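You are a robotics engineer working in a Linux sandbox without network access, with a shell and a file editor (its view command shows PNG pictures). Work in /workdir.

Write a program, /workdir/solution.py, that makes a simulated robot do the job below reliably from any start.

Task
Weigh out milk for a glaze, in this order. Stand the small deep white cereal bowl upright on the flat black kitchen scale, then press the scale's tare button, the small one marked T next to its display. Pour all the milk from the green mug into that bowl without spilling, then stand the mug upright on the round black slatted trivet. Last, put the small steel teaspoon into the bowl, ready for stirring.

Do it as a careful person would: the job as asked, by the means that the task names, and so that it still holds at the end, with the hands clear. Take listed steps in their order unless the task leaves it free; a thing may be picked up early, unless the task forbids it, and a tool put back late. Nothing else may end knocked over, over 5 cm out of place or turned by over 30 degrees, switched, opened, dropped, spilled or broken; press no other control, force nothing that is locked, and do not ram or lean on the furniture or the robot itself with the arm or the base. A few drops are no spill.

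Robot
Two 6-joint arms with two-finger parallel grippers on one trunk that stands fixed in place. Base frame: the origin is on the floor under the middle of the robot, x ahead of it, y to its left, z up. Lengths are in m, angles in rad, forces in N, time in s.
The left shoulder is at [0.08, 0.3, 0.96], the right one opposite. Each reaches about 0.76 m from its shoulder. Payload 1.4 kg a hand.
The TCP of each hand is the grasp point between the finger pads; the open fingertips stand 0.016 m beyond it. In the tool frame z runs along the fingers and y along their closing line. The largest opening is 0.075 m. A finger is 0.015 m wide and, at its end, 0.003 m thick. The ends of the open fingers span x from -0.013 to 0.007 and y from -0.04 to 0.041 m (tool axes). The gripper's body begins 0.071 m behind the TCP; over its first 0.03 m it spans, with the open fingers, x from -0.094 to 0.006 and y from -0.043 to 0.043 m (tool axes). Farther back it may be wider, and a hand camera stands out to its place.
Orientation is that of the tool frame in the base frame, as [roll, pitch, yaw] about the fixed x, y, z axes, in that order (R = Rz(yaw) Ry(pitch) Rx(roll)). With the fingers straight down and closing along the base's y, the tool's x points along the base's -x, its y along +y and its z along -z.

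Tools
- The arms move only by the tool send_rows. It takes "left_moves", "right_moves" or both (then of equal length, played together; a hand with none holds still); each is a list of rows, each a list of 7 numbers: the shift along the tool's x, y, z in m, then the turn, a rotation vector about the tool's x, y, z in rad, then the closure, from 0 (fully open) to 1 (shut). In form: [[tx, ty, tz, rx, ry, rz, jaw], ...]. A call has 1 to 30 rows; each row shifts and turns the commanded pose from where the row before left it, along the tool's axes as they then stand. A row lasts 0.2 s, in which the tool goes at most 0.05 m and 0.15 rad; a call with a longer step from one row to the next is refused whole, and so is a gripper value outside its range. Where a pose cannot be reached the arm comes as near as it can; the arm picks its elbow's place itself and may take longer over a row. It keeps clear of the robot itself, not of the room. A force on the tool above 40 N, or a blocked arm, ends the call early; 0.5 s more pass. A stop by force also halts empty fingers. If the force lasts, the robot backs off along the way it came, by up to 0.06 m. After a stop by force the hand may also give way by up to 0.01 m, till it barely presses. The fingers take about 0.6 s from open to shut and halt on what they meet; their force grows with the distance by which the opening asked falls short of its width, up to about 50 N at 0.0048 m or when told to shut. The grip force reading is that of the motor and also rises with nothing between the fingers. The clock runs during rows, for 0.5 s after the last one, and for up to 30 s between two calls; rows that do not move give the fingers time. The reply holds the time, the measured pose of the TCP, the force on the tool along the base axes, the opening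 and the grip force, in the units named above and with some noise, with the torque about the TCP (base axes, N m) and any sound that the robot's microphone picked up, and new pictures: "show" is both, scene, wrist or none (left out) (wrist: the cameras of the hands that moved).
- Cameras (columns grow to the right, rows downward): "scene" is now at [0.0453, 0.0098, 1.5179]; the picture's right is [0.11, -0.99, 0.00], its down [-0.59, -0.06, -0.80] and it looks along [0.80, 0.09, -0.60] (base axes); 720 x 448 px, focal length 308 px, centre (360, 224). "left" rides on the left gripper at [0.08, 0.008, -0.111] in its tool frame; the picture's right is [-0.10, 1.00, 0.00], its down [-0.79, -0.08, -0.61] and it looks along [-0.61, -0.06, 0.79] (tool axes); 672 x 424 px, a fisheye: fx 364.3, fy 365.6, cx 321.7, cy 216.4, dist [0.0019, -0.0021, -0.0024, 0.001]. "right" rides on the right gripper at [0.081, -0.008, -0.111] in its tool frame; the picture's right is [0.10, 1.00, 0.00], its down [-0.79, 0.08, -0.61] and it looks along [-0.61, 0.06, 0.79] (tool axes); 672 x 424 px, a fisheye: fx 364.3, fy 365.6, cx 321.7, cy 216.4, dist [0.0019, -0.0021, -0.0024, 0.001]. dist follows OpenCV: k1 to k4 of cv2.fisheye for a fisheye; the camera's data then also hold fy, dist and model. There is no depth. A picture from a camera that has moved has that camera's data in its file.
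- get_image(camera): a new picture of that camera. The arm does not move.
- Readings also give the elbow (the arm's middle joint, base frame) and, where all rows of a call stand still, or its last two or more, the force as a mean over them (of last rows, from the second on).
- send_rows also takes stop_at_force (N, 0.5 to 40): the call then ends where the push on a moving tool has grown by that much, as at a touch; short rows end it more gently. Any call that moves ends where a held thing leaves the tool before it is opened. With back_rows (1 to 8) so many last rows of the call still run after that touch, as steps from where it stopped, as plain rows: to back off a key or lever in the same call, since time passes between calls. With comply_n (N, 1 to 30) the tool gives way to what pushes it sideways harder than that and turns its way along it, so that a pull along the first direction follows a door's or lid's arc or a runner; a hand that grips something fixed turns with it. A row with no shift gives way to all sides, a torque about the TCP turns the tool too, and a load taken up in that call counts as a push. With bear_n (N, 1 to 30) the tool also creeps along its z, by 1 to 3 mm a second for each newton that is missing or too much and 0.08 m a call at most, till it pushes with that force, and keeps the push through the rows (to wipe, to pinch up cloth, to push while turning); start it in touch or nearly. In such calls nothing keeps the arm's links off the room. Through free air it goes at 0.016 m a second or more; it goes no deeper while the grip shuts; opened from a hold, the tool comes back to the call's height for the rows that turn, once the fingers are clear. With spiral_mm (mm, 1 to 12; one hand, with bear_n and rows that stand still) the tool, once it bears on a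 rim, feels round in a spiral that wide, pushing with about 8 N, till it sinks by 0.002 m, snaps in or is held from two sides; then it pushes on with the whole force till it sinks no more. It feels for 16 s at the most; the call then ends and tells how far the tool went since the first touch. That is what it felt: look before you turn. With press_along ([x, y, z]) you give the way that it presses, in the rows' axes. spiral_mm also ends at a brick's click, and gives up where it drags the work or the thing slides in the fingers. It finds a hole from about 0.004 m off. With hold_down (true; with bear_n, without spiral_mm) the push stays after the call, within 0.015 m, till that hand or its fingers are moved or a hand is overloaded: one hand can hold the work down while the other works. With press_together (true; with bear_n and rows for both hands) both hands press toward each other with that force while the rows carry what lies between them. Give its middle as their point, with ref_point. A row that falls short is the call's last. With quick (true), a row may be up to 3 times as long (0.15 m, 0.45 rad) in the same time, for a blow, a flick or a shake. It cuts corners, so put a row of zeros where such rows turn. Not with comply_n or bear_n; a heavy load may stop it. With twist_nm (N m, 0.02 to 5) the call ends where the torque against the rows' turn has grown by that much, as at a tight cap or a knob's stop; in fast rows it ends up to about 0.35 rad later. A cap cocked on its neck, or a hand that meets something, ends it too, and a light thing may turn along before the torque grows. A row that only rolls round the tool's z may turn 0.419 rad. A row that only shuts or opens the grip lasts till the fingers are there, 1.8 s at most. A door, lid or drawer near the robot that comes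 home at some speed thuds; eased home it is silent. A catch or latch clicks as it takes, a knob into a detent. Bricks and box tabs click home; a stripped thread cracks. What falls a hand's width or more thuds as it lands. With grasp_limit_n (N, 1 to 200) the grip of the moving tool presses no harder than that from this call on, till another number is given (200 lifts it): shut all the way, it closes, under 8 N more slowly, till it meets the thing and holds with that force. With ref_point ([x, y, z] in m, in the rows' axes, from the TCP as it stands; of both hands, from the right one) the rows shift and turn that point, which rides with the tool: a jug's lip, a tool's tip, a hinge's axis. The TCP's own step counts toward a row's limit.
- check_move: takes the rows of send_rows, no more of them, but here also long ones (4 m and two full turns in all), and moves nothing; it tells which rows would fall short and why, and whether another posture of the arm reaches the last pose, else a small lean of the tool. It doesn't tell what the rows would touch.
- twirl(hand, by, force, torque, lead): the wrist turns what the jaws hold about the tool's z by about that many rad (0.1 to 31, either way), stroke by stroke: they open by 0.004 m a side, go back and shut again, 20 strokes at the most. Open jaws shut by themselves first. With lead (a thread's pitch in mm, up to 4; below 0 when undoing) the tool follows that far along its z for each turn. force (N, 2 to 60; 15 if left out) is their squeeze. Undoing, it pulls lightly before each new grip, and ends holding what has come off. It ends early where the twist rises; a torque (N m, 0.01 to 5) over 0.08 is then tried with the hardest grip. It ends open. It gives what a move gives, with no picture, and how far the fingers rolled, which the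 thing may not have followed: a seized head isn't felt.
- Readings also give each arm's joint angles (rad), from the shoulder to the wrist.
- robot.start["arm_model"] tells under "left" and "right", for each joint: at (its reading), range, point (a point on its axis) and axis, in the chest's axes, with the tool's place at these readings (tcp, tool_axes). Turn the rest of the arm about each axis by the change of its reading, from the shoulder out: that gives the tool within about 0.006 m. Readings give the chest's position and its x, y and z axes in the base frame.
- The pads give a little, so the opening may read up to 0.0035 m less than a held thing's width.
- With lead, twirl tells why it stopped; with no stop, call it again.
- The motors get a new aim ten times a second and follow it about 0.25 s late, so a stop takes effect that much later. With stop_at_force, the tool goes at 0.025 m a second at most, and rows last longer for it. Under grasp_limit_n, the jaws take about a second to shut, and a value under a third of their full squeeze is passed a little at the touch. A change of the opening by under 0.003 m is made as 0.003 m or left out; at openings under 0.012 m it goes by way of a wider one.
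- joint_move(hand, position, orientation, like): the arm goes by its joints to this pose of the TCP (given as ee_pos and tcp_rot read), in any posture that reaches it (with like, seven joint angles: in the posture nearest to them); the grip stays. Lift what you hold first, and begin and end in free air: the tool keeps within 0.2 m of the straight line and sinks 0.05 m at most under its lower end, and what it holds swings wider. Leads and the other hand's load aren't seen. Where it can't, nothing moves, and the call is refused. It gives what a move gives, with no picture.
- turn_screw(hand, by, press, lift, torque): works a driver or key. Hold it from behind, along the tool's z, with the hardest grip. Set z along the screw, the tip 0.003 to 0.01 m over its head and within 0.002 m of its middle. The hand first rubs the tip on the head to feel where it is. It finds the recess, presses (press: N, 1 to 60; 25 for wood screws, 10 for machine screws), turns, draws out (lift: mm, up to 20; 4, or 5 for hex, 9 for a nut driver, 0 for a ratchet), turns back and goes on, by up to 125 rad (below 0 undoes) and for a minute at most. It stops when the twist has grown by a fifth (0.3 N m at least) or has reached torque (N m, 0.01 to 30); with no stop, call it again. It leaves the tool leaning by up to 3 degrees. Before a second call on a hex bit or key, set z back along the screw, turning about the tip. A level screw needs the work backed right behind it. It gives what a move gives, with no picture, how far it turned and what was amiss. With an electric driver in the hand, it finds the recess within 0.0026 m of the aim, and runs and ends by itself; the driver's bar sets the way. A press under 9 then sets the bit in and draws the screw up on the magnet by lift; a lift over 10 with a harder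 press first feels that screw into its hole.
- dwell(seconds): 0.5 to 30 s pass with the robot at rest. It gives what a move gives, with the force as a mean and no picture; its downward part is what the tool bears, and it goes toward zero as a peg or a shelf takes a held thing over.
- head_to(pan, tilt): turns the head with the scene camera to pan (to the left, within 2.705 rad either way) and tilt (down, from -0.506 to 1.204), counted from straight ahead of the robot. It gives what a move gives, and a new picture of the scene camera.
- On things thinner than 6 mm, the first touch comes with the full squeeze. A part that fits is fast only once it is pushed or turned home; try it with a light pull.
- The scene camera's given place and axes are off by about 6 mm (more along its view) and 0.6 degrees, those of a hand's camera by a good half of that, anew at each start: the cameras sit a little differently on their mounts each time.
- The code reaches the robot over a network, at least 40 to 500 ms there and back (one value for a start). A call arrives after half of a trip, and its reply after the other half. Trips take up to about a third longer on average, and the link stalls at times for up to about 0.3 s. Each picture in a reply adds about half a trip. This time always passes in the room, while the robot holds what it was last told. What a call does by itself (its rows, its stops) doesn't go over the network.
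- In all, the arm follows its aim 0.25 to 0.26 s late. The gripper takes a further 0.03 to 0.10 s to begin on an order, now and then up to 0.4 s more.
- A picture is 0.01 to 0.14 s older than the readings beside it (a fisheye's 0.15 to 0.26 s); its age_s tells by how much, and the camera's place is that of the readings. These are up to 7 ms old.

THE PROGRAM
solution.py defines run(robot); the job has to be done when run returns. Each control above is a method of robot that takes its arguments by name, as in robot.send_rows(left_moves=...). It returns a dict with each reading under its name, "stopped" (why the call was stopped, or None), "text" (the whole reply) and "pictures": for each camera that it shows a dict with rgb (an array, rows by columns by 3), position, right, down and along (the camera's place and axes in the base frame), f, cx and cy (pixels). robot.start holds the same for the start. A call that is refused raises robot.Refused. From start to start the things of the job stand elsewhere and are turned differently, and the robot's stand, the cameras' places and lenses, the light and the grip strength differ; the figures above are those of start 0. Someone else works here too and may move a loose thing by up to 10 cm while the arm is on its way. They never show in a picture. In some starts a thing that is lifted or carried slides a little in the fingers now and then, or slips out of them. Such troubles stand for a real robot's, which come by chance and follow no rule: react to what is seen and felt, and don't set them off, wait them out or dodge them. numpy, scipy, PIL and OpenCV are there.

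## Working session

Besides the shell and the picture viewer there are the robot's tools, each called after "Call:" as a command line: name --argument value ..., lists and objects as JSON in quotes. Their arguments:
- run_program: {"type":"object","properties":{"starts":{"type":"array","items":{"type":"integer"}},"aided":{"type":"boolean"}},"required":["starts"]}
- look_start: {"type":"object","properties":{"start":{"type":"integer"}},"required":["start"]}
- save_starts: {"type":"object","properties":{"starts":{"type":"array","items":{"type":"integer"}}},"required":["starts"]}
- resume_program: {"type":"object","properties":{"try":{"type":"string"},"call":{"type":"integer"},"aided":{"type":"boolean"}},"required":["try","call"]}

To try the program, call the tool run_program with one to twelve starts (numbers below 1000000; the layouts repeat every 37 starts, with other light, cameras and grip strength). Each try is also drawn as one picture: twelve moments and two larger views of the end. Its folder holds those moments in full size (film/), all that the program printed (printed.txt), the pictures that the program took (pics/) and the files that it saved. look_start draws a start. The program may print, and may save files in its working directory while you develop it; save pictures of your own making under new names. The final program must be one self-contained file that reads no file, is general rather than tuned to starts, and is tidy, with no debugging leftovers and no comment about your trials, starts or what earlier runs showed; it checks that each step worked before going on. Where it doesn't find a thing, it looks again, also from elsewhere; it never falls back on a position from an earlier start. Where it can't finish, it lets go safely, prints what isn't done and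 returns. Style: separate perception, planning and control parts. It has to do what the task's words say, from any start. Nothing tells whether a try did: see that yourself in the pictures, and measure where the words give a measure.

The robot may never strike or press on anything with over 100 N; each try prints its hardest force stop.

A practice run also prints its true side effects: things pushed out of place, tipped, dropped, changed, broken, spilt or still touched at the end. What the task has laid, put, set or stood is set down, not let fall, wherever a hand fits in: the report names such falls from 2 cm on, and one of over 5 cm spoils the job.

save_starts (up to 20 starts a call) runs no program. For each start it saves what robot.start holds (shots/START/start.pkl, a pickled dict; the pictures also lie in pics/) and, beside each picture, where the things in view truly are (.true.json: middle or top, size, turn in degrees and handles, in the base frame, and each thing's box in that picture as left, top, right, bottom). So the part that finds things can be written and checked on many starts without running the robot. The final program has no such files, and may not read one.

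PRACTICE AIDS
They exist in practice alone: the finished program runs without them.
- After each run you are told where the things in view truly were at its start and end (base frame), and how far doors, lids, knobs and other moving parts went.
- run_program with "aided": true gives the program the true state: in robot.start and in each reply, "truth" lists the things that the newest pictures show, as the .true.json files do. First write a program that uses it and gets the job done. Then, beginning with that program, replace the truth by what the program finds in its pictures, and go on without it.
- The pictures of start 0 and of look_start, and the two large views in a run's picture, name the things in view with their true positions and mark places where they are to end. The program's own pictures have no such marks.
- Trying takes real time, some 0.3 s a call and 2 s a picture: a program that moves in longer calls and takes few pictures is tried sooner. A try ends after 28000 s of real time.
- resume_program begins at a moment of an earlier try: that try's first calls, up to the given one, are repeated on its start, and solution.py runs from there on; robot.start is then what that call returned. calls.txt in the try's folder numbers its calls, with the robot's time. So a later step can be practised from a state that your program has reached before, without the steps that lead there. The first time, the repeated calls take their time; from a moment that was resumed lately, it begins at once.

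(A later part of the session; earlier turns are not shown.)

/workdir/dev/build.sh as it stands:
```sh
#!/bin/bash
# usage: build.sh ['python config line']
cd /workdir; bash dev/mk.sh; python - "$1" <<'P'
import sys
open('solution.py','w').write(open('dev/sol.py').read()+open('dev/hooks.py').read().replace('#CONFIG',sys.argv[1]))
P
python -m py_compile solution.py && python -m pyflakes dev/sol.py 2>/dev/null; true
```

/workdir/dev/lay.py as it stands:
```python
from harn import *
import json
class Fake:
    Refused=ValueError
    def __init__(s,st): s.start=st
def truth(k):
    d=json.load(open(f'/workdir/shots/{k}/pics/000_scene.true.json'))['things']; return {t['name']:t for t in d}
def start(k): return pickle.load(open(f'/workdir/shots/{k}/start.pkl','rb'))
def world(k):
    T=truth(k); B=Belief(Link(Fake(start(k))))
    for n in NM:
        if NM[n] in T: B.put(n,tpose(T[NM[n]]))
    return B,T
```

```bash
cd /workdir; cat src/c_find.py dev/hooks.py dev/pr.sh; dev/build.sh "Job.TRIES=4"; ls runs | tail -5
```

```text
SPOON_BOWL_AT = 0.047
SPOON_REACH = 0.73
SPOON_SCORE = 0.15


def spoon_scores(belief, picture, places, yaws):
    """For each pose, how much a spoon's shape stands out from the table round it, as steel or as a
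    dark line. Shapes that run on beyond the spoon's ends count less."""
    gap = max(0.003, 2.5 / picture.camera.pixels_per_metre(places.mean(0)))
    x = np.linspace(-0.066, 0.066, 23)
    half, z = np.interp(x, SPOON[:, 0], SPOON[:, 1]), np.interp(x, SPOON[:, 0], SPOON[:, 2])
    lines = [np.column_stack([x, y, z]) for y in (-half - gap, -0.6 * half, 0 * half, 0.6 * half, half + gap)]
    ends = [SPOON[end] * [1, 0, 1] + [sign * (gap + extra), 0, 0]
            for sign, end in ((-1, 0), (1, -1)) for extra in (0.002, 0.008, 0.016)]
    shape, beyond = placed(np.vstack(lines), places, yaws), placed(np.array(ends), places, yaws)
    ridge, overrun = -0.1, 0.0
    for kind in ("steel", "dark"):
        across, seen = (array.reshape(len(places), 5, -1) for array in picture.values(kind, shape))
        flanks = across[:, [0, 4]]
        ridge = np.clip(across[:, 1:4] - flanks.max(1, keepdims=True), ridge, 0.3)
        table = np.median(flanks, axis=(1, 2))[:, None]
        overrun = np.clip(picture.values(kind, beyond)[0] - table - 0.08, overrun, 0.3)
    ridge = ridge.mean(1) * seen.all(1)
    overrun *= belief.gaps(beyond, ["table", "spoon"]) > 0.012
    return 0.5 * (ridge[:, x < 0.026].mean(1) + ridge[:, x > 0.026].mean(1)) - 0.7 * overrun.mean(1)


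def find_spoon(belief, picture, region):
    """The pose of the teaspoon within a region, or None. Patches of steel suggest where its bowl is;
    those on other things, or far beyond the arm's reach, do not count."""
    grid = table_grid(region, 0.003)
    steel, seen = picture.values("steel", grid + 0.01 * UP)
    patches = (cv2.GaussianBlur(steel, (0, 0), 2.5) - cv2.GaussianBlur(steel, (0, 0), 7)) * seen
    peaks = (patches == cv2.dilate(patches, np.ones((7, 7)))) & (patches > 0.03)
    centres = grid[peaks][np.argsort(-patches[peaks])]
    centres = centres[belief.unhidden(centres + 0.01 * UP, picture.camera.pose.p, OUTLINED)]

    def best_near(guess, step, yaw_step, yaw_count):
        _, centre, yaw = guess
        steps = np.array(list(product(range(-2, 3), range(-2, 3), range(-yaw_count, yaw_count + 1))))
        yaws, centres = yaw + yaw_step * steps[:, 2], centre + step * steps * [1, 1, 0]
        places = centres - SPOON_BOWL_AT * np.column_stack([np.cos(yaws), np.sin(yaws), 0 * yaws])
        scores = spoon_scores(belief, picture, places, yaws) - (places[:, 0] > SPOON_REACH)
        k = np.argmax(scores)
        return scores[k], centres[k], yaws[k]

    guesses = [best_near((0.0, centre, 0.0), 0.004, rad(4), 45) for centre in centres[:40]]
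    guesses = [best_near(best_near(guess, 0.002, rad(1.5), 4), 0.0007, rad(0.5), 3)
               for guess in sorted(guesses, key=lambda guess: -guess[0])[:4]]
    score, centre, yaw = max(guesses, key=lambda guess: guess[0], default=(0.0, None, None))
    return upright(centre - SPOON_BOWL_AT * heading(yaw), yaw) if score > SPOON_SCORE else None


def steel_in_bowl(belief, picture):
    """The share of the white bowl's mouth through which something thin and dark shows."""
    steps = np.arange(-0.062, 0.0621, 0.001)
    grid = np.stack(np.meshgrid(steps, steps, [BOWL_H]), axis=-1)[:, :, 0]
    values, seen = picture.values("bright", belief.thing("bowl") @ grid)
    inside = seen & (np.hypot(grid[..., 0], grid[..., 1]) < 0.058)
    strokes = cv2.morphologyEx(np.where(inside, values, values.min()), cv2.MORPH_BLACKHAT, np.ones((25, 25), np.uint8))
    return float(np.sum(inside & (strokes > 0.15)) / max(inside.sum(), 1))


HANDLE_YAWS = rad(np.arange(-180, 180, 2))


def handle_votes(belief, picture):
    """For each way that the mug may face, how well the picture shows a handle there: as green
    where it would stand out from the mug, and as a lighter band where it would lie before it."""
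    mug, eye = belief.thing("mug"), picture.camera.pose.p
    points = placed(spread(MUG_HANDLE, 14, closed=False), mug.p[None], HANDLE_YAWS)
    glaze, seen = picture.values("glaze", points)
    stands_out = seen & belief.unhidden(points, eye, ("mug", "bowl"), behind=0.12)
    before = seen & ~stands_out & belief.unhidden(points, eye, ("mug", "bowl")) & (points[..., 2] > mug.p[2] + 0.05)
    aside = 0.011 * unit(np.cross(UP, mug.p - eye))
    left, middle, right = (picture.values("bright", points + k * aside)[0] for k in (-1, 0, 1))
    band = np.clip((middle - np.maximum(left, right)) / 0.1, -0.3, 1) * (glaze > 0)
    return (np.clip(glaze / 0.12, -1, 1) * stands_out + (band - 0.2) * before).sum(1)


def handle_yaw(votes):
    """The way that the mug faces, by the votes of its pictures, or None if they do not tell."""
    weights = np.exp(0.5 * (votes - votes.max()))
    mean = weights @ np.exp(1j * HANDLE_YAWS) / weights.sum()
    return float(np.angle(mean)) if votes.max() > -2 and abs(mean) > 0.99 else None


def display_width(belief, picture):
    """The share of the scale's display that its text spans, or None if the display is not in plain view."""
    xs, ys = np.linspace(-0.45, 0.45, 91), np.linspace(-0.33, 0.33, 16)
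    grid = np.stack(np.meshgrid(xs * DISPLAY_W, ys * DISPLAY_D, [0.0]), axis=-1)[:, :, 0]
    points = belief.thing("scale") @ (grid + DISPLAY_AT)
    values, seen = picture.values("bright", points)
    seen &= belief.unhidden(points, picture.camera.pose.p, ("mug", "bowl"))
    strokes = cv2.morphologyEx(values, cv2.MORPH_BLACKHAT, np.ones((1, 17), np.uint8))
    ink = np.sort(strokes, axis=0)[-2]
    width = float(np.ptp(xs[ink >= 0.35 * ink.max()]))
    return width if seen.all() and ink.max() > 0.12 and width > 0.38 else None


# ---------------- development hooks ----------------
import pickle, time, functools, traceback, os
NM={'scale':'kitchen scale','bowl':'cereal bowl','mug':'mug','trivet':'trivet','spoon':'teaspoon'}
import builtins
TRACE=[]
def print(*a):
    l=' '.join(map(str,a)); TRACE.append(l)
    if l.startswith(('Setback','Not done','Traceback')): builtins.print(f'[{REC.n}]',l)
def tpose(t):
    a=rad(t['yaw']); c=np.array([*t['centre'][:2],t['foot_top_z'][0]])
    return upright(c-(0.019*heading(a) if t['name']=='mug' else 0),a)
def mm(v): return (np.asarray(v)*1000).round(1).tolist()
def dg(v): return np.degrees(v).round(1).tolist()
def pack(r):
    r=dict(r); r['pictures']={c:{**p,'rgb':cv2.imencode('.png',p['rgb'])[1]} for c,p in r.get('pictures',{}).items()}; return r
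class Rec:
    def __init__(s,robot,base=0): s._r=robot; s.base=base; s.start=robot.start; s.Refused=robot.Refused; s.log=[('start',{},pack(robot.start))]; s.truth={t['name']:t for t in robot.start.get('truth') or []}; s.fresh=s.truth; s.t=0
    @property
    def n(s): return s.base+len(s.log)-1
    def __getattr__(s,n):
        def f(**k):
            try: r=getattr(s._r,n)(**k)
            except s.Refused as e:
                s.log.append(('refused',k,{'text':str(e)})); raise
            s.log.append((n,k,pack(r))); s.fresh={t['name']:t for t in r.get('truth') or []}; s.truth.update(s.fresh); s.t=r.get('t',s.t)
            for l in r['text'].split('\n'):
                if not l.startswith(('t:','left_','right_','chest','head','left joints','right joints')) and n not in('get_image','head_to'): print(f'      #{s.n}>',l[:160])
            return r
        return f
    def save(s): pickle.dump(s.log,open('log.pkl','wb'))
REC=None; DEPTH=[0]; OVER=True
def say(*a): print(f'[{REC.n:3d} {REC.t:5.0f}]'+' '*DEPTH[0],*a)
def show(v):
    if isinstance(v,Arm): return v.side
    if isinstance(v,Pose): return f'{mm(v.p)}'
    if callable(v): return 'f'
    if isinstance(v,np.ndarray): return str(v.round(3).tolist())
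    return str(v)
def trace(cls,name,after=None):
    f=getattr(cls,name)
    @functools.wraps(f)
    def g(self,*a,**k):
        say(name,*map(show,a)); DEPTH[0]+=1
        try:
            r=f(self,*a,**k)
            if after: say('->',after(self,r,*a))
            return r
        finally: DEPTH[0]-=1
    setattr(cls,name,g)
def errs(B):
    o=[]
    for n in NM:
        t=REC.fresh.get(NM[n])
        if B.knows(n) and t:
            P=B.thing(n)
            if n in B.carrier:
                c=P@{'bowl':[0,0,.034],'mug':[.019,0,.0475],'spoon':[0,0,.007]}[n]; o.append(f'{n}* {mm(c-t["centre"])} tilt {dg(P.tilt)}')
            else:
                T=tpose(t); o.append(f'{n} {mm((P.p-T.p)[:2])}'+(f' {dg(wrap(P.yaw-T.yaw))}' if n in('scale','mug','spoon') else ''))
    return ' '.join(o)
def overlay(B,pic):
    if not OVER: return
    im=B.link.reply['pictures'][pic.source]['rgb'][...,::-1].copy(); im[pic.free<.5]=im[pic.free<.5]//4*3
    pts=[]
    for n in OUTLINED:
        if B.knows(n): pts+=[o.seen(pic.camera,P)[0] for o,P in B.curves(pic,n)]
    if B.knows('spoon'): pts.append(pic.camera.project(B.thing('spoon')@(SPOON*[1,0,1])))
    if B.knows('mug'): pts.append(pic.camera.project(B.thing('mug')@MUG_HANDLE))
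    if pic.source!='scene': pts+=[o.seen(pic.camera,P)[0][::2] for o,P in B.curves(pic,'fingers')]
    for u in np.vstack(pts) if pts else []: cv2.circle(im,tuple(np.round(np.clip(u,-1e4,1e4)).astype(int).tolist()),1,(0,0,255),-1)
    cv2.putText(im,f'{REC.n} {pic.source}',(5,18),0,.6,(255,255,0),2)
    cv2.imwrite(f'ov_{REC.n:03d}.jpg',im,[1,90])
_update=Belief.update
def update(self,pic):
    h=self.hand(pic.source) if pic.source!='scene' else None
    s=_update(self,pic); overlay(self,pic)
    say(pic.source,{k:round(float(v),2) for k,v in s.items() if v is not None},*(['hand',mm(self.hand(pic.source).p-h.p),dg(norm(h.twist_to(self.hand(pic.source))[:3]))] if h else []),'|',errs(self))
    return s
Belief.update=update
_locate=Belief.locate
def locate(self,pic,name,region):
    r=_locate(self,pic,name,region); overlay(self,pic)
    x=''
    if r: P=self.thing(name); x=f'{mm(P.p)} {dg(P.yaw)} '+('%.2f'%(spoon_scores(self,pic,P.p[None],np.array([P.yaw]))[0] if name=='spoon' else self.support(pic,name)))
    say('locate',name,r,x,'|',errs(self) if r else ''); return r
Belief.locate=locate
def spy(name,fmt):
    f=globals()[name]
    def g(*a,**k):
        t0=time.process_time(); r=f(*a,**k); x=fmt(r,*a)
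        if x is not None: say(name,x,'(%.1fs)'%(time.process_time()-t0))
        return r
    globals()[name]=g
pit=lambda P:dg(np.arcsin(-P.R[2,2]))
spy('steel_in_bowl',lambda r,*a:str(r))
spy('display_width',lambda r,*a:str(r))
spy('handle_yaw',lambda r,v:f'{r and dg(r)} max {v.max():.1f} at {dg(HANDLE_YAWS[np.argmax(v)])}')
spy('plan_bowl_grasp',lambda r,*a:f'pitch {pit(r)}')
spy('plan_press',lambda r,*a:f'{r[0]} pitch {pit(r[1])}')
spy('plan_mug_turn',lambda r,p,*a:f'pitch {pit(r[0])} at {mm(r[0].p)} turn {dg(wrap(r[1].yaw-p.belief.thing("mug").yaw))} move {mm(r[1].p-p.belief.thing("mug").p)}')
spy('plan_set_down',lambda r,p,n,s:f'pitch {pit(r)} lean {dg((r@p.belief.in_hand(n)).tilt)} slide {mm(p.belief.slide(n))}')
spy('plan_spoon_grasp',lambda r,*a:f'pitch {pit(r)}')
spy('plan_spoon_rest',lambda r,p:f'pitch {pit(r)} slope {dg(np.arcsin(-(r@p.belief.in_hand("spoon")).R[2,0]))}')
for n in ['survey','view','find_handle','set_down','withdraw','turn_mug','take_mug','take_spoon','recover','put_all_back','put_all_down']: trace(Job,n)
trace(Job,'reach_for',lambda s,r,arm,name,grasp,o:f'pitch {pit(grasp)} off {mm((s.belief.thing(name)@grasp).inverse()@arm.pose.p)} {dg(norm(arm.pose.twist_to(s.belief.thing(name)@grasp)[:3]))}')
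_lift=Job.lift
def lift(self,arm,name,w):
    if name=='spoon':
        P=self.belief.thing('spoon'); t=REC.truth.get('teaspoon')
        say('tip in spoon frame',mm(P.inverse()@(arm.pose@[0.002,0,0.0175])),'force',self.link.reply['left_wrist_force'],t and t['tilt'])
    _lift(self,arm,name,w)
    t=REC.truth.get(NM[name]); say('true',t and (t['tilt'],t['foot_top_z'][0]))
Job.lift=lift
trace(Job,'lift',lambda s,r,arm,*a:f'opening {mm(arm.opening)} weight {arm.weight:.1f}')
_follow=Arm.follow
def follow(self,*a,**k):
    _follow(self,*a,**k); e=self.aimed.twist_to(self.pose)
    if norm(e[3:])>.008: say('lag',self.side,mm(e[3:]),dg(read_joints(self.link.reply,self.side)-self.aim),'lead',dg(self.lead+self.bias))
Arm.follow=follow
_grip=Arm.grip
def grip(self,o,force=200):
    _grip(self,o,force)
    if o<.07 and abs(self.opening-o)>.002: say('grip',mm(o),'->',mm(self.opening))
Arm.grip=grip
STEPS=['begin','stand_bowl','press_tare','pour_milk','stand_mug','lay_spoon']
def checkpoint(self,n):
    B=self.belief
    st=dict(mean=B.mean,cov=B.cov,anchor={k:(v.p,v.R) for k,v in B.anchor.items()},carrier=B.carrier,last=B.last_joints,reply={k:v for k,v in self.link.reply.items() if k!='pictures'},
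        job={k:v for k,v in self.__dict__.items() if isinstance(v,(int,float,bool,str))},taken={k:(v.p,v.R) for k,v in self.taken_from.items()},
        arms=[{k:((v.p,v.R) if isinstance(v,Pose) else v) for k,v in a.__dict__.items() if k not in('link','belief','plan','kinematics')} for a in self.arms])
    pickle.dump(st,open(f'ck_{REC.n:03d}_{n}.pkl','wb')); say('=====',n); self.step_name=n
for n in STEPS:
    def mk(n):
        f=getattr(Job,n)
        def g(self):
            checkpoint(self,n); return f(self)
        setattr(Job,n,g)
    mk(n)
_take_mug=Job.take_mug
def take_mug(self):
    _take_mug(self); checkpoint(self,self.step_name)
Job.take_mug=take_mug
_Pour=Pour.__init__
def pinit(self,*a):
    t0=time.process_time(); _Pour(self,*a); say('Pour margin',mm(self.margin),'short',self.short,'lip',dg(self.lip),'ways',dg(self.ways),'(%.1fs)'%(time.process_time()-t0))
Pour.__init__=pinit
RESUME=None; UNTIL=None
#CONFIG
class Until(Exception): pass
def run(robot):
    global REC
    t0=time.process_time()
    if RESUME:
        st=pickle.load(open(RESUME,'rb')); nm=os.path.basename(RESUME)[:-4].split('_',2); REC=Rec(robot,int(nm[1])); REC.start={**st['reply'],**robot.start}
        job=Job(REC); B=job.belief; B.mean,B.cov,B.carrier,B.last_joints=st['mean'],st['cov'],st['carrier'],st['last']; B.anchor={k:Pose(*v) for k,v in st['anchor'].items()}
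        job.__dict__.update(st['job']); job.taken_from={k:Pose(*v) for k,v in st['taken'].items()}
        for a,d in zip(job.arms,st['arms']): a.__dict__.update({k:(Pose(*v) if k=='command' else v) for k,v in d.items()})
        for n in STEPS[:STEPS.index(nm[2])]: setattr(job,n,lambda:None)
    else:
        REC=Rec(robot); job=Job(REC)
    if UNTIL:
        for n in STEPS[STEPS.index(UNTIL)+1:]: setattr(job,n,lambda:None)
    try: job.do()
    except Exception: print(traceback.format_exc())
    finally: REC.save()
    say('cpu %.0f'%(time.process_time()-t0)); open('trace.txt','w').write('\n'.join(TRACE)+'\n'); builtins.print(TRACE[-1])
#!/bin/bash
# compact view of a run's prints: pr.sh RUN [from [to]] (call numbers)
d=$(ls -d /workdir/runs/$1*|head -1); f=$d/trace.txt; [ -f $f ] || f=$d/printed.txt
python3 - $f ${2:-0} ${3:-9999} <<'P'
import sys,re
n=0
for l in open(sys.argv[1]):
    m=re.match(r'\[ *(\d+)',l); n=int(m.group(1)) if m else n
    if int(sys.argv[2])<=n<=int(sys.argv[3]) and 'stops so far' not in l:
        l=l.rstrip().replace("'","").replace(', ',' ')
        if ' | ' in l and 'locate' not in l:
            a,b=l.split(' | '); keep=[x for x in re.findall(r'\w+\*? \[[^]]*\](?: tilt)?(?: -?[\d.]+)?',b) if '*' in x or x.startswith('scale') or (x.startswith('mug') and 'right' in a)]
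            l=a+' | '+' '.join(keep)
        elif 'locate' in l: l=l.split(' | ')[0]
        print(l[:170].replace('trivet:','t').replace('scale:','s').replace('bowl:','b').replace('mug:','m'))
P
033_start2
033_start30
033_start32
034_start32
035_start30
```

Call:
run_program --starts '[32,36,1,3]' --aided true

```text
start 32: the program ran to its end; ended at 248 s after 143 calls; force stops 0; side effects: none; picture: runs/036_start32/film.png
truly, at the start (base frame, m): cereal bowl middle [0.661, 0.403, 0.914], turned -57.0 degrees; kitchen scale middle [0.709, 0.138, 0.889], turned -82.0 degrees; kitchen scale tare button middle [0.632, 0.071, 0.899], slid to -0.0 (shut 0.0, open 0.002); mug middle [0.591, -0.053, 0.927], turned -104.0 degrees; trivet middle [0.633, -0.266, 0.889], turned -12.0 degrees; teaspoon middle [0.556, 0.215, 0.887], turned -87.0 degrees
truly, at the end (base frame, m): cereal bowl middle [0.697, 0.118, 0.932], turned -86.0 degrees; kitchen scale middle [0.709, 0.138, 0.889], turned -82.0 degrees; kitchen scale tare button middle [0.632, 0.071, 0.899], slid to -0.0 (shut 0.0, open 0.002); mug middle [0.617, -0.27, 0.945], turned -164.0 degrees; trivet middle [0.633, -0.266, 0.889], turned -12.0 degrees; teaspoon middle [0.718, 0.14, 0.945], turned -110.0 degrees
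truly, parts that move: kitchen scale tare button slides from 0 (shut) to 2 (open) mm: -0 at the start, -0 to 1 on the way, -0 at the end; cutlery drawer slides from 0 (shut) to 400 (open) mm: 0 at the start, 0 to 0 on the way, 0 at the end
[143   248] cpu 12

start 36: the program ran to its end; ended at 191 s after 118 calls; force stops 0; side effects: none; picture: runs/036_start36/film.png
truly, at the start (base frame, m): cereal bowl middle [0.738, 0.218, 0.914], turned -15.0 degrees; kitchen scale middle [0.73, -0.006, 0.889], turned -90.0 degrees; kitchen scale tare button middle [0.644, -0.061, 0.899], slid to -0.0 (shut 0.0, open 0.002); mug middle [0.824, -0.231, 0.927], turned 10.0 degrees; trivet middle [0.65, -0.336, 0.889], turned 0.0 degrees; teaspoon middle [0.611, 0.185, 0.887], turned -93.0 degrees
truly, at the end (base frame, m): cereal bowl middle [0.724, -0.001, 0.932], turned -28.0 degrees; kitchen scale middle [0.73, -0.006, 0.889], turned -90.0 degrees; kitchen scale tare button middle [0.644, -0.061, 0.899], slid to -0.0 (shut 0.0, open 0.002); mug middle [0.824, -0.231, 0.927], turned 10.0 degrees; trivet middle [0.65, -0.336, 0.889], turned 0.0 degrees; teaspoon middle [0.611, 0.185, 0.887], turned -93.0 degrees
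truly, parts that move: kitchen scale tare button slides from 0 (shut) to 2 (open) mm: -0 at the start, -0 to 1.6 on the way, -0 at the end; cutlery drawer slides from 0 (shut) to 400 (open) mm: 0 at the start, 0 to 0 on the way, 0 at the end
[9] Setback: the bowl is not where it was.
[58] Setback: there is no free place to look from.
[75] Setback: there is no free place to look from.
[92] Setback: there is no free place to look from.
[111] Setback: there is no free place to look from.
[118] Not done: press tare; pour the milk into the bowl; stand the mug on the trivet; put the teaspoon into the bowl.
[118   191] cpu 9

start 1: the program ran to its end; ended at 396 s after 198 calls; force stops 0; side effects: none; picture: runs/036_start1/film.png
truly, at the start (base frame, m): cereal bowl middle [0.684, 0.336, 0.914], turned 80.0 degrees; kitchen scale middle [0.697, 0.079, 0.889], turned -96.0 degrees; kitchen scale tare button middle [0.606, 0.033, 0.899], slid to -0.0 (shut 0.0, open 0.002); mug middle [0.617, -0.084, 0.927], turned 15.0 degrees; trivet middle [0.632, -0.271, 0.889], turned 173.0 degrees; teaspoon middle [0.56, 0.261, 0.887], turned 99.0 degrees; cutlery drawer middle [0.731, 0.099, 0.725], slid to 0.0 (shut 0.0, open 0.4)
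truly, at the end (base frame, m): cereal bowl middle [0.714, 0.076, 0.932], turned 51.0 degrees; kitchen scale middle [0.697, 0.079, 0.889], turned -96.0 degrees; kitchen scale tare button middle [0.606, 0.033, 0.899], slid to -0.0 (shut 0.0, open 0.002); mug middle [0.614, -0.276, 0.945], turned -163.0 degrees; trivet middle [0.632, -0.271, 0.889], turned 173.0 degrees; teaspoon middle [0.706, 0.042, 0.946], turned 59.0 degrees
truly, parts that move: kitchen scale tare button slides from 0 (shut) to 2 (open) mm: -0 at the start, -0 to 1.6 on the way, -0 at the end; cutlery drawer slides from 0 (shut) to 400 (open) mm: 0 at the start, 0 to 0 on the way, 0 at the end
[97] Setback: the mug has slid too far in the fingers.
[198   396] cpu 17

start 3: the program ran to its end; ended at 309 s after 161 calls; force stops 0; side effects: none; picture: runs/036_start3/film.png
truly, at the start (base frame, m): cereal bowl middle [0.689, 0.275, 0.914], turned 109.0 degrees; kitchen scale middle [0.612, 0.037, 0.889], turned -90.0 degrees; kitchen scale tare button middle [0.526, -0.018, 0.899], slid to -0.0 (shut 0.0, open 0.002); mug middle [0.736, -0.182, 0.927], turned -113.0 degrees; trivet middle [0.554, -0.281, 0.889], turned -180.0 degrees; teaspoon middle [0.538, 0.241, 0.887], turned -69.0 degrees; cutlery drawer middle [0.731, 0.099, 0.725], slid to 0.0 (shut 0.0, open 0.4)
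truly, at the end (base frame, m): cereal bowl middle [0.621, 0.036, 0.932], turned 85.0 degrees; kitchen scale middle [0.612, 0.037, 0.889], turned -90.0 degrees; kitchen scale tare button middle [0.526, -0.018, 0.899], slid to -0.0 (shut 0.0, open 0.002); mug middle [0.535, -0.275, 0.945], turned 165.0 degrees; trivet middle [0.554, -0.281, 0.889], turned -180.0 degrees; teaspoon middle [0.617, -0.007, 0.949], turned 72.0 degrees
truly, parts that move: kitchen scale tare button slides from 0 (shut) to 2 (open) mm: -0 at the start, -0 to 1.8 on the way, -0 at the end; cutlery drawer slides from 0 (shut) to 400 (open) mm: 0 at the start, 0 to 0 on the way, 0 at the end
[161   309] cpu 15
```

```bash
cd /workdir; dev/pr.sh 036_start36 0 80
```

```text
[  0     0] ===== begin
[  4     6] ===== stand_bowl
[  4     6] survey scale trivet bowl mug spoon
[  5     7]  scene {} |
[  5     7]  locate scale True [720.2 -11.0 880.0] -90.0 0.85
[  5     7]  locate trivet True [630.1 -330.8 880.0] 149.9 0.97
[  5     7]  locate bowl True [727.7 214.1 880.0] -162.7 0.97
[  5     7]  locate mug True [790.4 -234.7 880.0] 162.3 0.90
[  5     7]  locate spoon True [600.6 184.2 880.0] -94.0 0.24
[  5     7] view left scale 60
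[  7    15]  left {s 0.99 t 0.81 b 1.0 m 0.85} hand [-7.5 -1.8 -0.0] 3.2 | scale [-3.7 -5.7] -0.7
[  7    15] view left bowl 65 -15 -50
[  9    18]  left {s 0.96 b 0.02} hand [-0.2 -0.6 0.8] 0.3 | scale [-3.7 -5.3] -0.7
[  9    18]  locate bowl True [668.6 245.1 880.1] -162.7 1.00
Setback: the bowl is not where it was.
[  9    18] recover
[ 10    20]  withdraw left
[ 14    27]  survey
[ 15    28]   scene {s 0.85 t 0.91 b 0.95 m 0.9} | scale [-4.9 -5.8] -0.5
[ 15    28] ===== stand_bowl
[ 15    28] survey scale trivet bowl mug spoon
[ 16    29]  scene {s 0.84 t 0.94 b 0.95 m 0.9} | scale [-5.6 -5.8] -0.4
[ 16    29]  locate spoon True [611.1 191.7 880.0] -93.5 0.19
[ 16    29] view left scale 60
[ 18    34]  left {s 1.0 t 0.81 b 1.0 m 0.82} hand [0.0 0.2 0.3] 0.1 | scale [-3.9 -6.9] -0.5
[ 18    34] view left bowl 65 -15 -50
[ 20    36]  left {s 0.98 b 1.0 m 0.85} hand [-0.2 1.5 0.8] 0.5 | scale [-3.0 -6.3] -0.6
[ 20    36] plan_bowl_grasp pitch 26.5 (0.1s)
[ 20    36] reach_for left bowl [11.4 -64.4 52.4] 0.036
[ 24    41]  left {} hand [0.0 0.0 0.0] 0.0 | scale [-3.0 -6.3] -0.6
[ 26    43]  left {} hand [0.0 0.0 0.0] 0.0 | scale [-3.0 -6.3] -0.6
[ 27    45]  -> pitch 26.5 off [0.9 -0.5 -0.7] 0.1
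[ 27    45] lift left bowl 3.0
[ 28    46]  grip 0.0 -> 10.1
[ 29    49]  true (6 0.905)
[ 29    49]  -> opening 10.1 weight 3.0
[ 29    49] set_down left bowl f scale
[ 30    49]  left {} hand [0.0 0.0 0.0] 0.0 | scale [-3.0 -6.3] -0.6 bowl* [-7.4 -2.7 -1.8] tilt 0.2
[ 31    49]  scene {s 0.86 t 0.94 m 0.92} | scale [-3.2 -6.5] -0.6 bowl* [-7.4 -3.0 -1.7] tilt 0.2
[ 31    49]  plan_set_down pitch 26.9 lean 0.0 slide 0.0 (0.0s)
[ 34    56]  left {s 1.0} hand [-1.1 0.5 -3.0] 0.3 | scale [-3.8 -5.9] -0.6 bowl* [-11.7 -2.8 -1.7] tilt 0.4
[ 35    56]  scene {s 0.78 t 0.95 m 0.9} | scale [-4.0 -6.1] -0.6 bowl* [-11.8 -3.1 -1.7] tilt 0.4
[ 35    56]  plan_set_down pitch 26.9 lean 0.0 slide 0.0 (0.0s)
[ 39    63]  withdraw left
[ 43    72] survey bowl scale
[ 44    73]  scene {s 0.74 t 0.94 b 0.91 m 0.9} | scale [-4.2 -6.1] -0.6
[ 44    73] ===== press_tare
[ 44    73] plan_press right pitch 54.0 (0.0s)
[ 44    73] view right scale 55 0 -60 [0.0 -0.086 0.018]
[ 46    77]  right {s 1.0 b 1.0} hand [-4.1 -6.3 -2.9] 1.2 | scale [-2.7 -3.2] -0.4 mug [-4.4 -2.2] 152.3
[ 49    80] right {s 1.0 b 1.0} hand [-0.3 1.6 -0.8] 0.2 | scale [-2.7 -3.3] -0.4 mug [-4.6 -2.2] 152.3
[ 52    83] right {s 1.0 b 1.0} hand [0.2 0.1 -0.4] 0.2 | scale [-2.7 -3.1] -0.4 mug [-4.5 -2.0] 152.3
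      #53> heard: click
      #57> heard: click
[ 58    93] view right scale 68 0 0 [0.0 -0.086 0.018]
Setback: there is no free place to look from.
[ 58    93] recover
[ 59    94]  withdraw right
[ 63   103]  survey
[ 64   104]   scene {s 0.77 t 0.95 b 0.91 m 0.9} | scale [-2.7 -3.1] -0.4
[ 64   104] ===== press_tare
[ 64   104] plan_press right pitch 54.0 (0.0s)
[ 64   104] view right scale 55 0 -60 [0.0 -0.086 0.018]
[ 66   108]  right {s 1.0 b 1.0} hand [-0.0 -1.0 0.1] 0.1 | scale [-2.6 -2.8] -0.4 mug [-4.6 -1.6] 152.3
[ 69   112] right {s 1.0 b 1.0} hand [-0.5 0.8 0.5] 0.1 | scale [-2.8 -3.0] -0.5 mug [-4.9 -1.8] 152.3
[ 73   116] right {s 0.56 b 0.08} hand [0.0 -0.0 -0.3] 0.0 | scale [-2.4 -2.6] -0.4 mug [-4.3 -1.3] 152.3
      #74> heard: click
[ 75   121] view right scale 68 0 0 [0.0 -0.086 0.018]
Setback: there is no free place to look from.
[ 75   121] recover
[ 76   122]  withdraw right
[ 80   131]  survey
```

View /workdir/runs/036_start36/film.png

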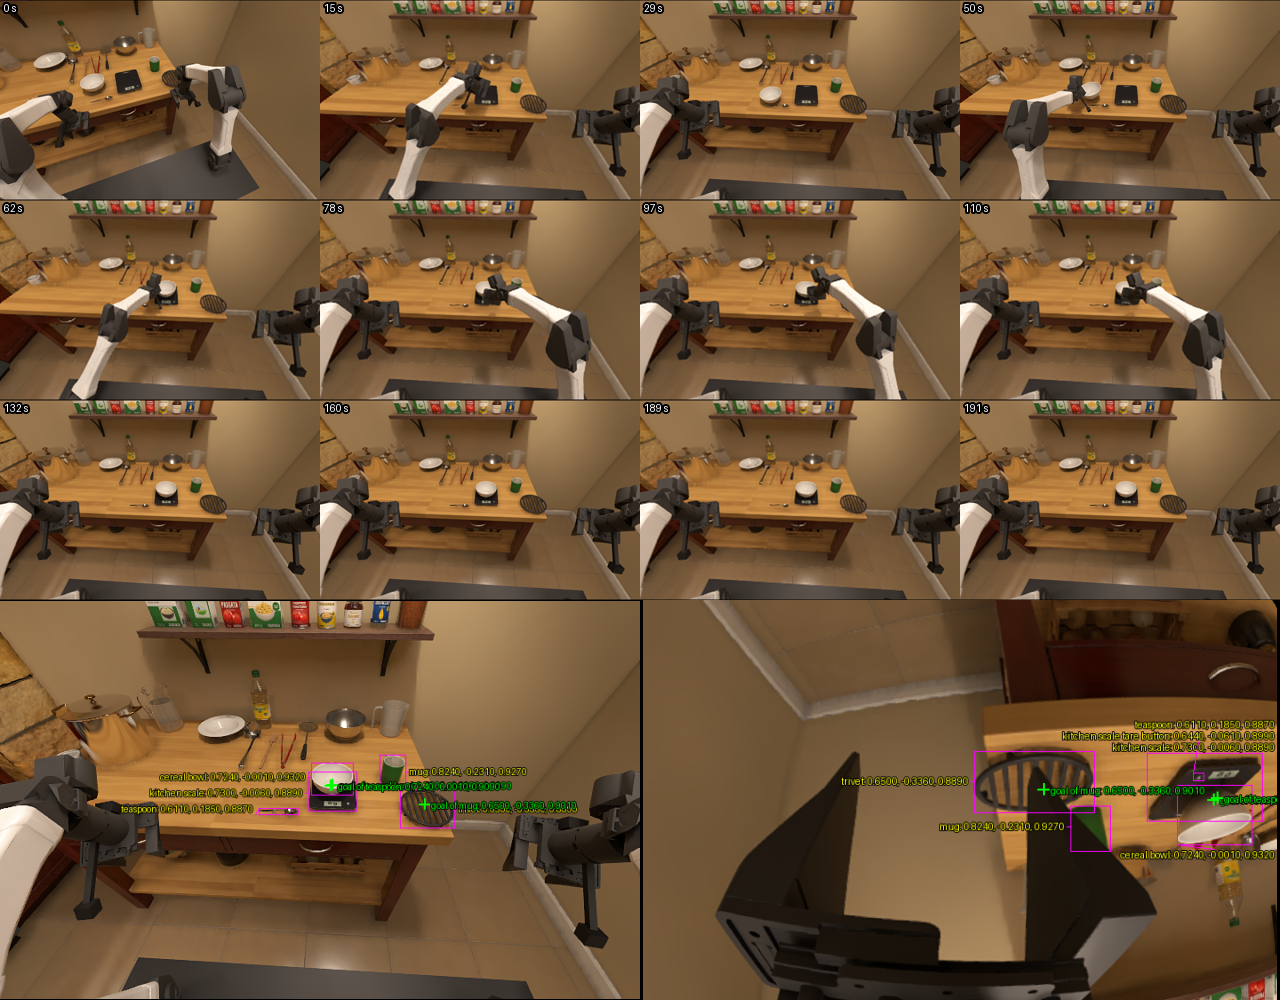

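```bash
cd /workdir; dev/pr.sh 036_start1 50 200 | grep -v "scene {" | cut -c1-150
```

```text
[ 50    96] take_mug
[ 50    96]  find_handle right
[ 50    96]   view right mug 45 30 -75
[ 52   102]    right {s 0.76 b 1.0 m 0.68} hand [-8.9 -16.6 -4.5] 5.8 | scale [-2.6 -5.3] -0.2 mug [-3.5 -5.6] 155.5
[ 52   102]   view right mug 45 -30 75
[ 55   111]    right {t 0.79 m 0.76} hand [-3.3 11.9 0.9] 1.1 | scale [-1.8 -4.0] -0.1 mug [-2.3 -4.5] 155.5
[ 55   111]   handle_yaw 12.9 max 9.5 at 12.0 (0.0s)
[ 55   111]   handle_yaw 12.9 max 9.5 at 12.0 (0.0s)
[ 55   111]  turn_mug right
[ 55   111]   plan_mug_turn pitch 28.0 at [-35.8 3.9 94.3] turn -120.0 move [-14.3 -32.3 0.0] (0.8s)
[ 55   111]   reach_for right mug [-35.8 3.9 94.3] 0.045
[ 59   122]    right {m 0.96} hand [-0.3 1.3 -3.4] 0.5 | scale [-0.6 -1.1] 0.1 mug [-0.5 -2.0] -2.1
[ 61   124]    right {m 0.89} hand [0.9 -1.1 -0.1] 0.2 | scale [-0.6 -1.3] 0.1 mug [-0.4 -2.2] -2.1
[ 64   130]    -> pitch 28.0 off [-0.8 -0.0 0.4] 0.5
[ 67   134]   grip 0.0 -> 7.6
[ 73   152]  find_handle right
[ 73   152]   view right mug 45 30 -75
[ 77   161]    right {s 0.82 b 1.0 m 0.85} hand [-0.5 1.3 -0.1] 0.3 | scale [-0.6 -1.1] 0.1 mug [-2.5 -3.5] -4.1
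[ 77   161]   view right mug 45 -30 75
[ 80   170]    right {t 0.74 m 0.81} hand [0.3 -0.3 0.0] 0.1 | scale [-0.5 -1.0] 0.1 mug [-2.6 -3.0] -4.1
[ 80   170]   handle_yaw -104.4 max 19.4 at -106.0 (0.0s)
[ 80   170]   handle_yaw -104.4 max 19.4 at -106.0 (0.0s)
[ 80   170]  reach_for right mug [57.0 0.0 51.0] 0.045
[ 84   180]   right {t 0.79 m 0.82} hand [-1.0 1.2 0.8] 0.2 | scale [-0.7 -2.0] 0.1 mug [-3.8 -3.1] -1.4
[ 87   184]   right {t 0.89 m 0.6} hand [0.0 0.2 0.5] 0.1 | scale [-0.8 -2.1] 0.1 mug [-4.0 -3.0] -1.4
[ 90   190]   -> pitch 35.0 off [0.8 -0.3 1.5] 0.3
[ 93   192]  locate mug True [584.2 -121.7 880.0] -104.4 0.65
[ 93   192]  lift right mug 3.7
[ 94   194]   grip 0.0 -> 12.0
[ 95   198]   lag right [3.4 4.8 19.6] [-0.0 -1.0 -1.2 -0.6 -2.3 0.2] lead [0.1 -0.4 0.7 -0.7 -0.3 0.2]
[ 95   198]   true (31 0.874)
[ 95   198]   -> opening 13.6 weight 3.7
[ 95   198] ===== pour_milk
[ 96   198] right {m 0.97} hand [-0.0 -0.1 0.0] 0.0 | scale [-0.8 -2.0] 0.1 mug* [-2.6 1.8 0.0] tilt 24.0
Setback: the mug has slid too far in the fingers.
[ 97   198] recover
[ 97   198]  survey
[ 98   200] ===== pour_milk
[ 98   200] set_down right mug f
[ 99   200]  right {m 0.97} hand [-0.0 -0.0 0.0] 0.0 | scale [-0.7 -1.6] 0.1 mug* [-2.6 -0.5 0.7] tilt 25.1
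[ 99   200]  plan_set_down pitch 17.2 lean 10.0 slide 51.1 (0.0s)
[100   203]  lag right [-2.4 -1.8 -12.3] [0.0 0.7 0.1 1.5 1.0 0.1] lead [0.1 -0.8 0.7 -0.5 0.3 0.3]
[101   203]  right {m 0.95} hand [0.0 0.0 0.0] 0.0 | scale [-0.7 -1.6] 0.1 mug* [-1.9 -0.7 1.0] tilt 12.3
[101   203]  plan_set_down pitch 16.8 lean 10.0 slide 51.7 (0.0s)
[105   211]  withdraw right
[109   220] survey bowl mug
[110   221] take_mug
[110   221]  find_handle right
[110   221]   view right mug 45 30 -75
[112   227]    right {s 0.92 b 1.0 m 0.86} hand [0.7 -0.9 -0.1] 0.1 | scale [-0.9 -1.6] 0.1 mug [-2.8 -2.8] -5.5
[112   227]   view right mug 45 -30 75
[115   236]    right {t 0.9 m 0.83} hand [0.3 0.7 0.0] 0.2 | scale [-0.9 -1.6] 0.1 mug [-2.8 -2.8] -5.5
[115   236]   handle_yaw -113.3 max 20.4 at -112.0 (0.0s)
[115   236]   handle_yaw -113.3 max 20.4 at -112.0 (0.0s)
[115   236]  reach_for right mug [57.0 0.0 51.0] 0.045
[119   245]   right {t 0.9 m 0.7} hand [0.1 1.5 1.5] 0.1 | scale [-1.1 -2.1] 0.1 mug [-3.4 -3.1] 0.7
[122   249]   right {m 0.62} hand [0.5 0.2 -0.5] 0.0 | scale [-1.0 -1.9] 0.1 mug [-3.2 -3.0] 0.7
[123   252]   -> pitch 27.0 off [0.9 -0.1 0.1] 0.2
[126   255]  locate mug False  |
[126   255]  lift right mug 3.7
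[127   257]   grip 0.0 -> 12.0
[128   260]   true (1 0.909)
[128   260]   -> opening 12.0 weight 3.7
[128   260] ===== pour_milk
[129   260] right {m 0.95 t 0.87} hand [-0.1 -0.6 -1.1] 0.2 | scale [-0.9 -1.8] 0.1 mug* [-2.9 1.4 0.2] tilt 1.8
[130   260] Pour margin 10.6 short 0.02 lip -90.0 ways [90.0 135.0] (0.5s)
[133   267] right {m 0.95} hand [0.0 -0.0 -0.0] 0.0 | scale [-0.9 -1.7] 0.1 mug* [-0.3 -3.3 0.3] tilt 0.6
[136   272] right {m 0.93 s 0.94} hand [-0.1 0.6 0.8] 0.2 | scale [-0.9 -1.6] 0.1 mug* [0.1 -3.2 -0.7] tilt 22.5
[139   276] right {m 0.96 s 0.95 b 0.8} hand [-0.2 1.5 -0.7] 0.3 | scale [-0.9 -1.5] 0.0 mug* [-0.4 -3.4 -0.5] tilt 44.6
[143   287] right {m 0.93 s 1.0 b 0.82} hand [-0.4 4.3 2.3] 0.4 | scale [-1.0 -1.0] -0.1 mug* [-0.7 -2.8 1.1] tilt 116.8
[144   293] plan_set_down pitch 29.0 lean 0.0 slide 4.2 (0.0s)
[146   299] view left scale 68 0 0 [0.0 -0.086 0.018]
[148   302]  left {s 1.0 t 0.45 b 1.0} hand [0.0 0.1 -0.1] 0.1 | scale [-1.0 -1.1] -0.1 mug* [-1.2 -3.4 1.2] tilt 0.2
[148   302] display_width 0.78 (0.0s)
[150   308] ===== stand_mug
[150   308] set_down right mug f trivet
[151   308]  right {m 0.95} hand [0.0 0.0 0.0] 0.0 | scale [-1.0 -1.0] -0.1 mug* [0.5 -0.8 -0.6] tilt 1.6
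[152   308]  plan_set_down pitch 27.1 lean 0.0 slide 6.7 (0.0s)
[156   317]  right {m 1.0 t 0.69} hand [-1.5 0.5 0.8] 0.2 | scale [-1.6 -2.3] -0.2 mug* [-4.5 -0.2 -1.2] tilt 1.5
[157   317]  plan_set_down pitch 26.1 lean 0.0 slide 7.0 (0.0s)
[161   325]  withdraw right
[165   333] survey mug trivet
[166   335] ===== lay_spoon
[166   335] take_spoon
[166   335]  survey spoon bowl
[167   336]   locate spoon True [559.7 260.9 880.0] 98.0 0.28
[167   336]  plan_spoon_grasp pitch 66.8 (0.0s)
[169   341]  left {} hand [0.0 0.0 0.0] 0.0 | scale [-1.4 -2.1] -0.1
[169   341]  locate spoon True [557.4 262.2 880.0] 99.5 0.25
[169   341]  plan_spoon_grasp pitch 66.8 (0.0s)
[181   361]  lift left spoon 0.0
[181   361]   tip in spoon frame [-10.2 -3.6 5.9] force [-11.2 2.8 2.6] 0
[182   362]   grip 0.0 -> 6.0
[183   365]   lag left [-1.2 -4.0 -19.5] [0.1 2.0 0.2 -0.5 -1.7 0.0] lead [-0.1 2.0 -0.6 0.2 -1.7 -0.0]
[183   365]   true (8 0.889)
[183   365]   -> opening 6.0 weight 0.0
[183   365] plan_spoon_rest pitch 30.0 slope 47.3 (1.9s)
[186   374] left {t 0.77 b 0.85 m 0.72} hand [-0.8 -0.7 1.6] 0.4 | scale [-1.4 -1.9] -0.1 spoon* [-5.3 -1.8 0.5] tilt 65.7
[190   379] left {t 0.75 b 0.97 m 0.57} hand [-1.0 0.3 0.5] 0.2 | scale [-1.6 -1.6] -0.1 spoon* [-5.2 0.5 2.2] tilt 66.4
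[194   388] view left bowl 50 -20 70
[196   390]  left {s 0.98 b 0.98 m 0.66} hand [0.5 -2.7 0.6] 0.3 | scale [-1.6 -1.7] -0.1
[196   390] steel_in_bowl 0.056972224855436536 (0.0s)
[198   396] cpu 17
```

```bash
cd /workdir; cat dev/t_plan.py; for r in 036_start32 036_start3; do dev/pr.sh $r | grep -E "lift|true|opening|Pour|tip in|steel|display|plan_|lag" | cut -c1-150; done
```

```text
from lay import *
import sys,time
for k in map(int,sys.argv[1:]) if sys.argv[1:] else range(37):
    B,T=world(k); L,R=Planner('left',B),Planner('right',B); t0=time.time(); o=[k]
    try:
        spot=bowl_spot(B); g=plan_bowl_grasp(L,spot); o+=['bowl pitch',int(np.degrees(np.arcsin(-g.R[2,2])))]
        B.put('bowl',upright(spot)); p=plan_press([L,R]); o+=[p[0],int(1e3*[L,R][p[0]=='right'].clearance(B.thing('scale')@p[1],hand_spheres(0),['scale','table']))]
        pos=[Pour(R,tool_at(np.array([.058,0,.052]),np.pi,rad(a)).inverse()) for a in (10,27,35)]; o+=['r',round(R.kinematics.distance(spot),3),*[f'{mm(po.margin):.0f}/{po.short*1e3:.0f}/{dg(po.lip):.0f}' for po in pos]]
        for i in range(6):
            m=B.thing('mug'); g=plan_handle_grasp(R,m)
            if g: o+=['HANDLE',int(round(np.degrees(wrap(azimuth(g.R[:,2])-np.pi)))),int(round(np.degrees(np.arcsin(-g.R[2,2]))))]; break
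            pin,goal=plan_mug_turn(R); o+=['T(%d/%d,%d,%d)'%(round(np.degrees(np.arcsin(-pin.R[2,2]))),round(1000*(pin@[.003,0,.017])@heading(azimuth(pin.R[:,2]))),round(np.degrees(wrap(goal.yaw-m.yaw))),1000*norm(goal.p-m.p))]; B.put('mug',goal)
        B.put('mug',B.thing('trivet').shifted(.018*UP))
        g=plan_spoon_grasp(L); o+=['sp',dg(g.R[2,1])]
        B.forget('spoon'); B.anchor['spoon']=g.inverse(); B.carrier['spoon']='left'
        r=B.thing('bowl')@plan_spoon_rest(L); s=r@g.inverse(); o+=['slope',dg(np.arcsin(-s.R[2,0]))]
    except Setback as e: o+=['FAIL',str(e)]
    print(*o,'%.0fs'%(time.time()-t0),flush=True)
[ 10    19] plan_bowl_grasp pitch 43.2 (0.1s)
[ 17    30] lift left bowl 3.0
[ 19    35]  true (5 0.906)
[ 19    35]  -> opening 10.1 weight 3.0
[ 21    35]  plan_set_down pitch 43.7 lean 0.0 slide 0.0 (0.0s)
[ 25    42]  plan_set_down pitch 43.7 lean 0.0 slide 0.0 (0.0s)
[ 34    59] plan_press left pitch 46.0 (0.0s)
[ 45    81] display_width 0.4700000000000001 (0.0s)
[ 68   121]  lift right mug 3.7
[ 70   126]   true (1 0.917)
[ 70   126]   -> opening 12.5 weight 3.7
[ 72   126] Pour margin 2.1 short 0.03 lip -90.0 ways [90.0 135.0] (0.6s)
[ 73   130] lag right [3.6 0.3 9.2] [-0.2 -0.5 -0.2 -0.9 -0.4 -0.0] lead [0.2 0.8 -0.7 0.4 0.3 0.3]
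[ 85   152] lag right [4.0 1.7 8.7] [0.0 -0.0 -1.3 -0.0 0.1 -0.2] lead [-0.1 0.7 -0.7 0.5 -0.3 0.3]
[ 85   152] plan_set_down pitch 34.8 lean 0.0 slide 3.1 (0.0s)
[ 89   160] display_width 0.78 (0.0s)
[ 93   164]  plan_set_down pitch 34.7 lean 0.0 slide 2.7 (0.0s)
[ 98   173]  plan_set_down pitch 35.9 lean 0.0 slide 3.1 (0.0s)
[108   189]  plan_spoon_grasp pitch 70.0 (0.0s)
[110   193]  plan_spoon_grasp pitch 70.0 (0.0s)
[125   213]  lift left spoon 0.0
[125   213]   tip in spoon frame [-10.3 -2.0 4.2] force [-10.6 2.4 9.9] 0
[127   217]   lag left [7.0 -1.3 -21.0] [0.6 1.2 1.9 -3.8 1.5 0.4] lead [0.6 2.6 -0.3 -2.5 1.8 0.6]
[127   217]   true (7 0.885)
[127   217]   -> opening 6.5 weight 0.0
[127   217] plan_spoon_rest pitch 30.0 slope 39.6 (0.6s)
[128   219] lag left [27.6 0.2 -12.6] [0.5 0.6 1.6 -8.7 1.5 0.5] lead [0.4 0.6 -0.4 -1.8 1.4 0.4]
[141   242] steel_in_bowl 0.03678073751066452 (0.0s)
[  9    19] plan_bowl_grasp pitch 55.5 (0.0s)
[ 19    36] lift left bowl 3.0
[ 21    41]  true (1 0.912)
[ 21    41]  -> opening 9.9 weight 3.0
[ 23    41]  plan_set_down pitch 56.3 lean 0.0 slide 0.0 (0.0s)
[ 27    48]  plan_set_down pitch 56.3 lean 0.0 slide 0.0 (0.0s)
[ 36    67] plan_press left pitch 54.0 (0.0s)
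[ 46    87] lag left [-3.1 3.5 -7.1] [-0.2 0.1 0.6 0.4 -0.2 0.2] lead [0.1 -0.9 0.3 0.4 0.1 0.3]
[ 48    91] display_width 0.4700000000000001 (0.0s)
[ 56   112]    lag right [0.2 -1.5 -9.0] [-0.2 0.3 1.1 -0.6 -0.1 0.3] lead [0.2 0.8 0.6 -0.5 0.3 0.3]
[ 57   112]   plan_mug_turn pitch 22.0 at [-15.1 -33.0 94.4] turn -40.0 move [-24.6 -4.6 0.0] (1.4s)
[ 74   148]    lag right [-1.1 1.6 8.4] [0.2 -0.5 -0.7 0.1 0.2 0.0] lead [-0.1 -0.8 -0.7 0.5 -0.3 -0.3]
[ 89   173]  lift right mug 3.7
[ 91   178]   true (5 0.903)
[ 91   178]   -> opening 12.5 weight 3.7
[ 93   178] Pour margin 14.0 short 0.0 lip -90.0 ways [90.0 120.0] (0.2s)
[106   205] plan_set_down pitch 31.2 lean 0.0 slide 3.3 (0.0s)
[109   212] display_width 0.79 (0.0s)
[113   216]  plan_set_down pitch 32.3 lean 0.0 slide 3.1 (0.0s)
[118   225]  plan_set_down pitch 33.0 lean 0.0 slide 2.3 (0.0s)
[129   244]  plan_spoon_grasp pitch 70.0 (0.0s)
[131   249]  plan_spoon_grasp pitch 70.0 (0.0s)
[141   265]  lift left spoon 0.0
[141   265]   tip in spoon frame [-9.6 0.2 3.0] force [-1.8 -0.6 3.7] 0
[143   269]   true (2 0.905)
[143   269]   -> opening 6.1 weight 0.0
[143   269] plan_spoon_rest pitch 36.0 slope 43.8 (1.3s)
[144   272] lag left [-0.5 1.9 -7.9] [0.1 0.7 0.2 -0.1 1.0 0.1] lead [-0.0 0.1 -0.6 0.4 0.7 -0.1]
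[159   302] steel_in_bowl 0.07858564792871363 (0.0s)
```

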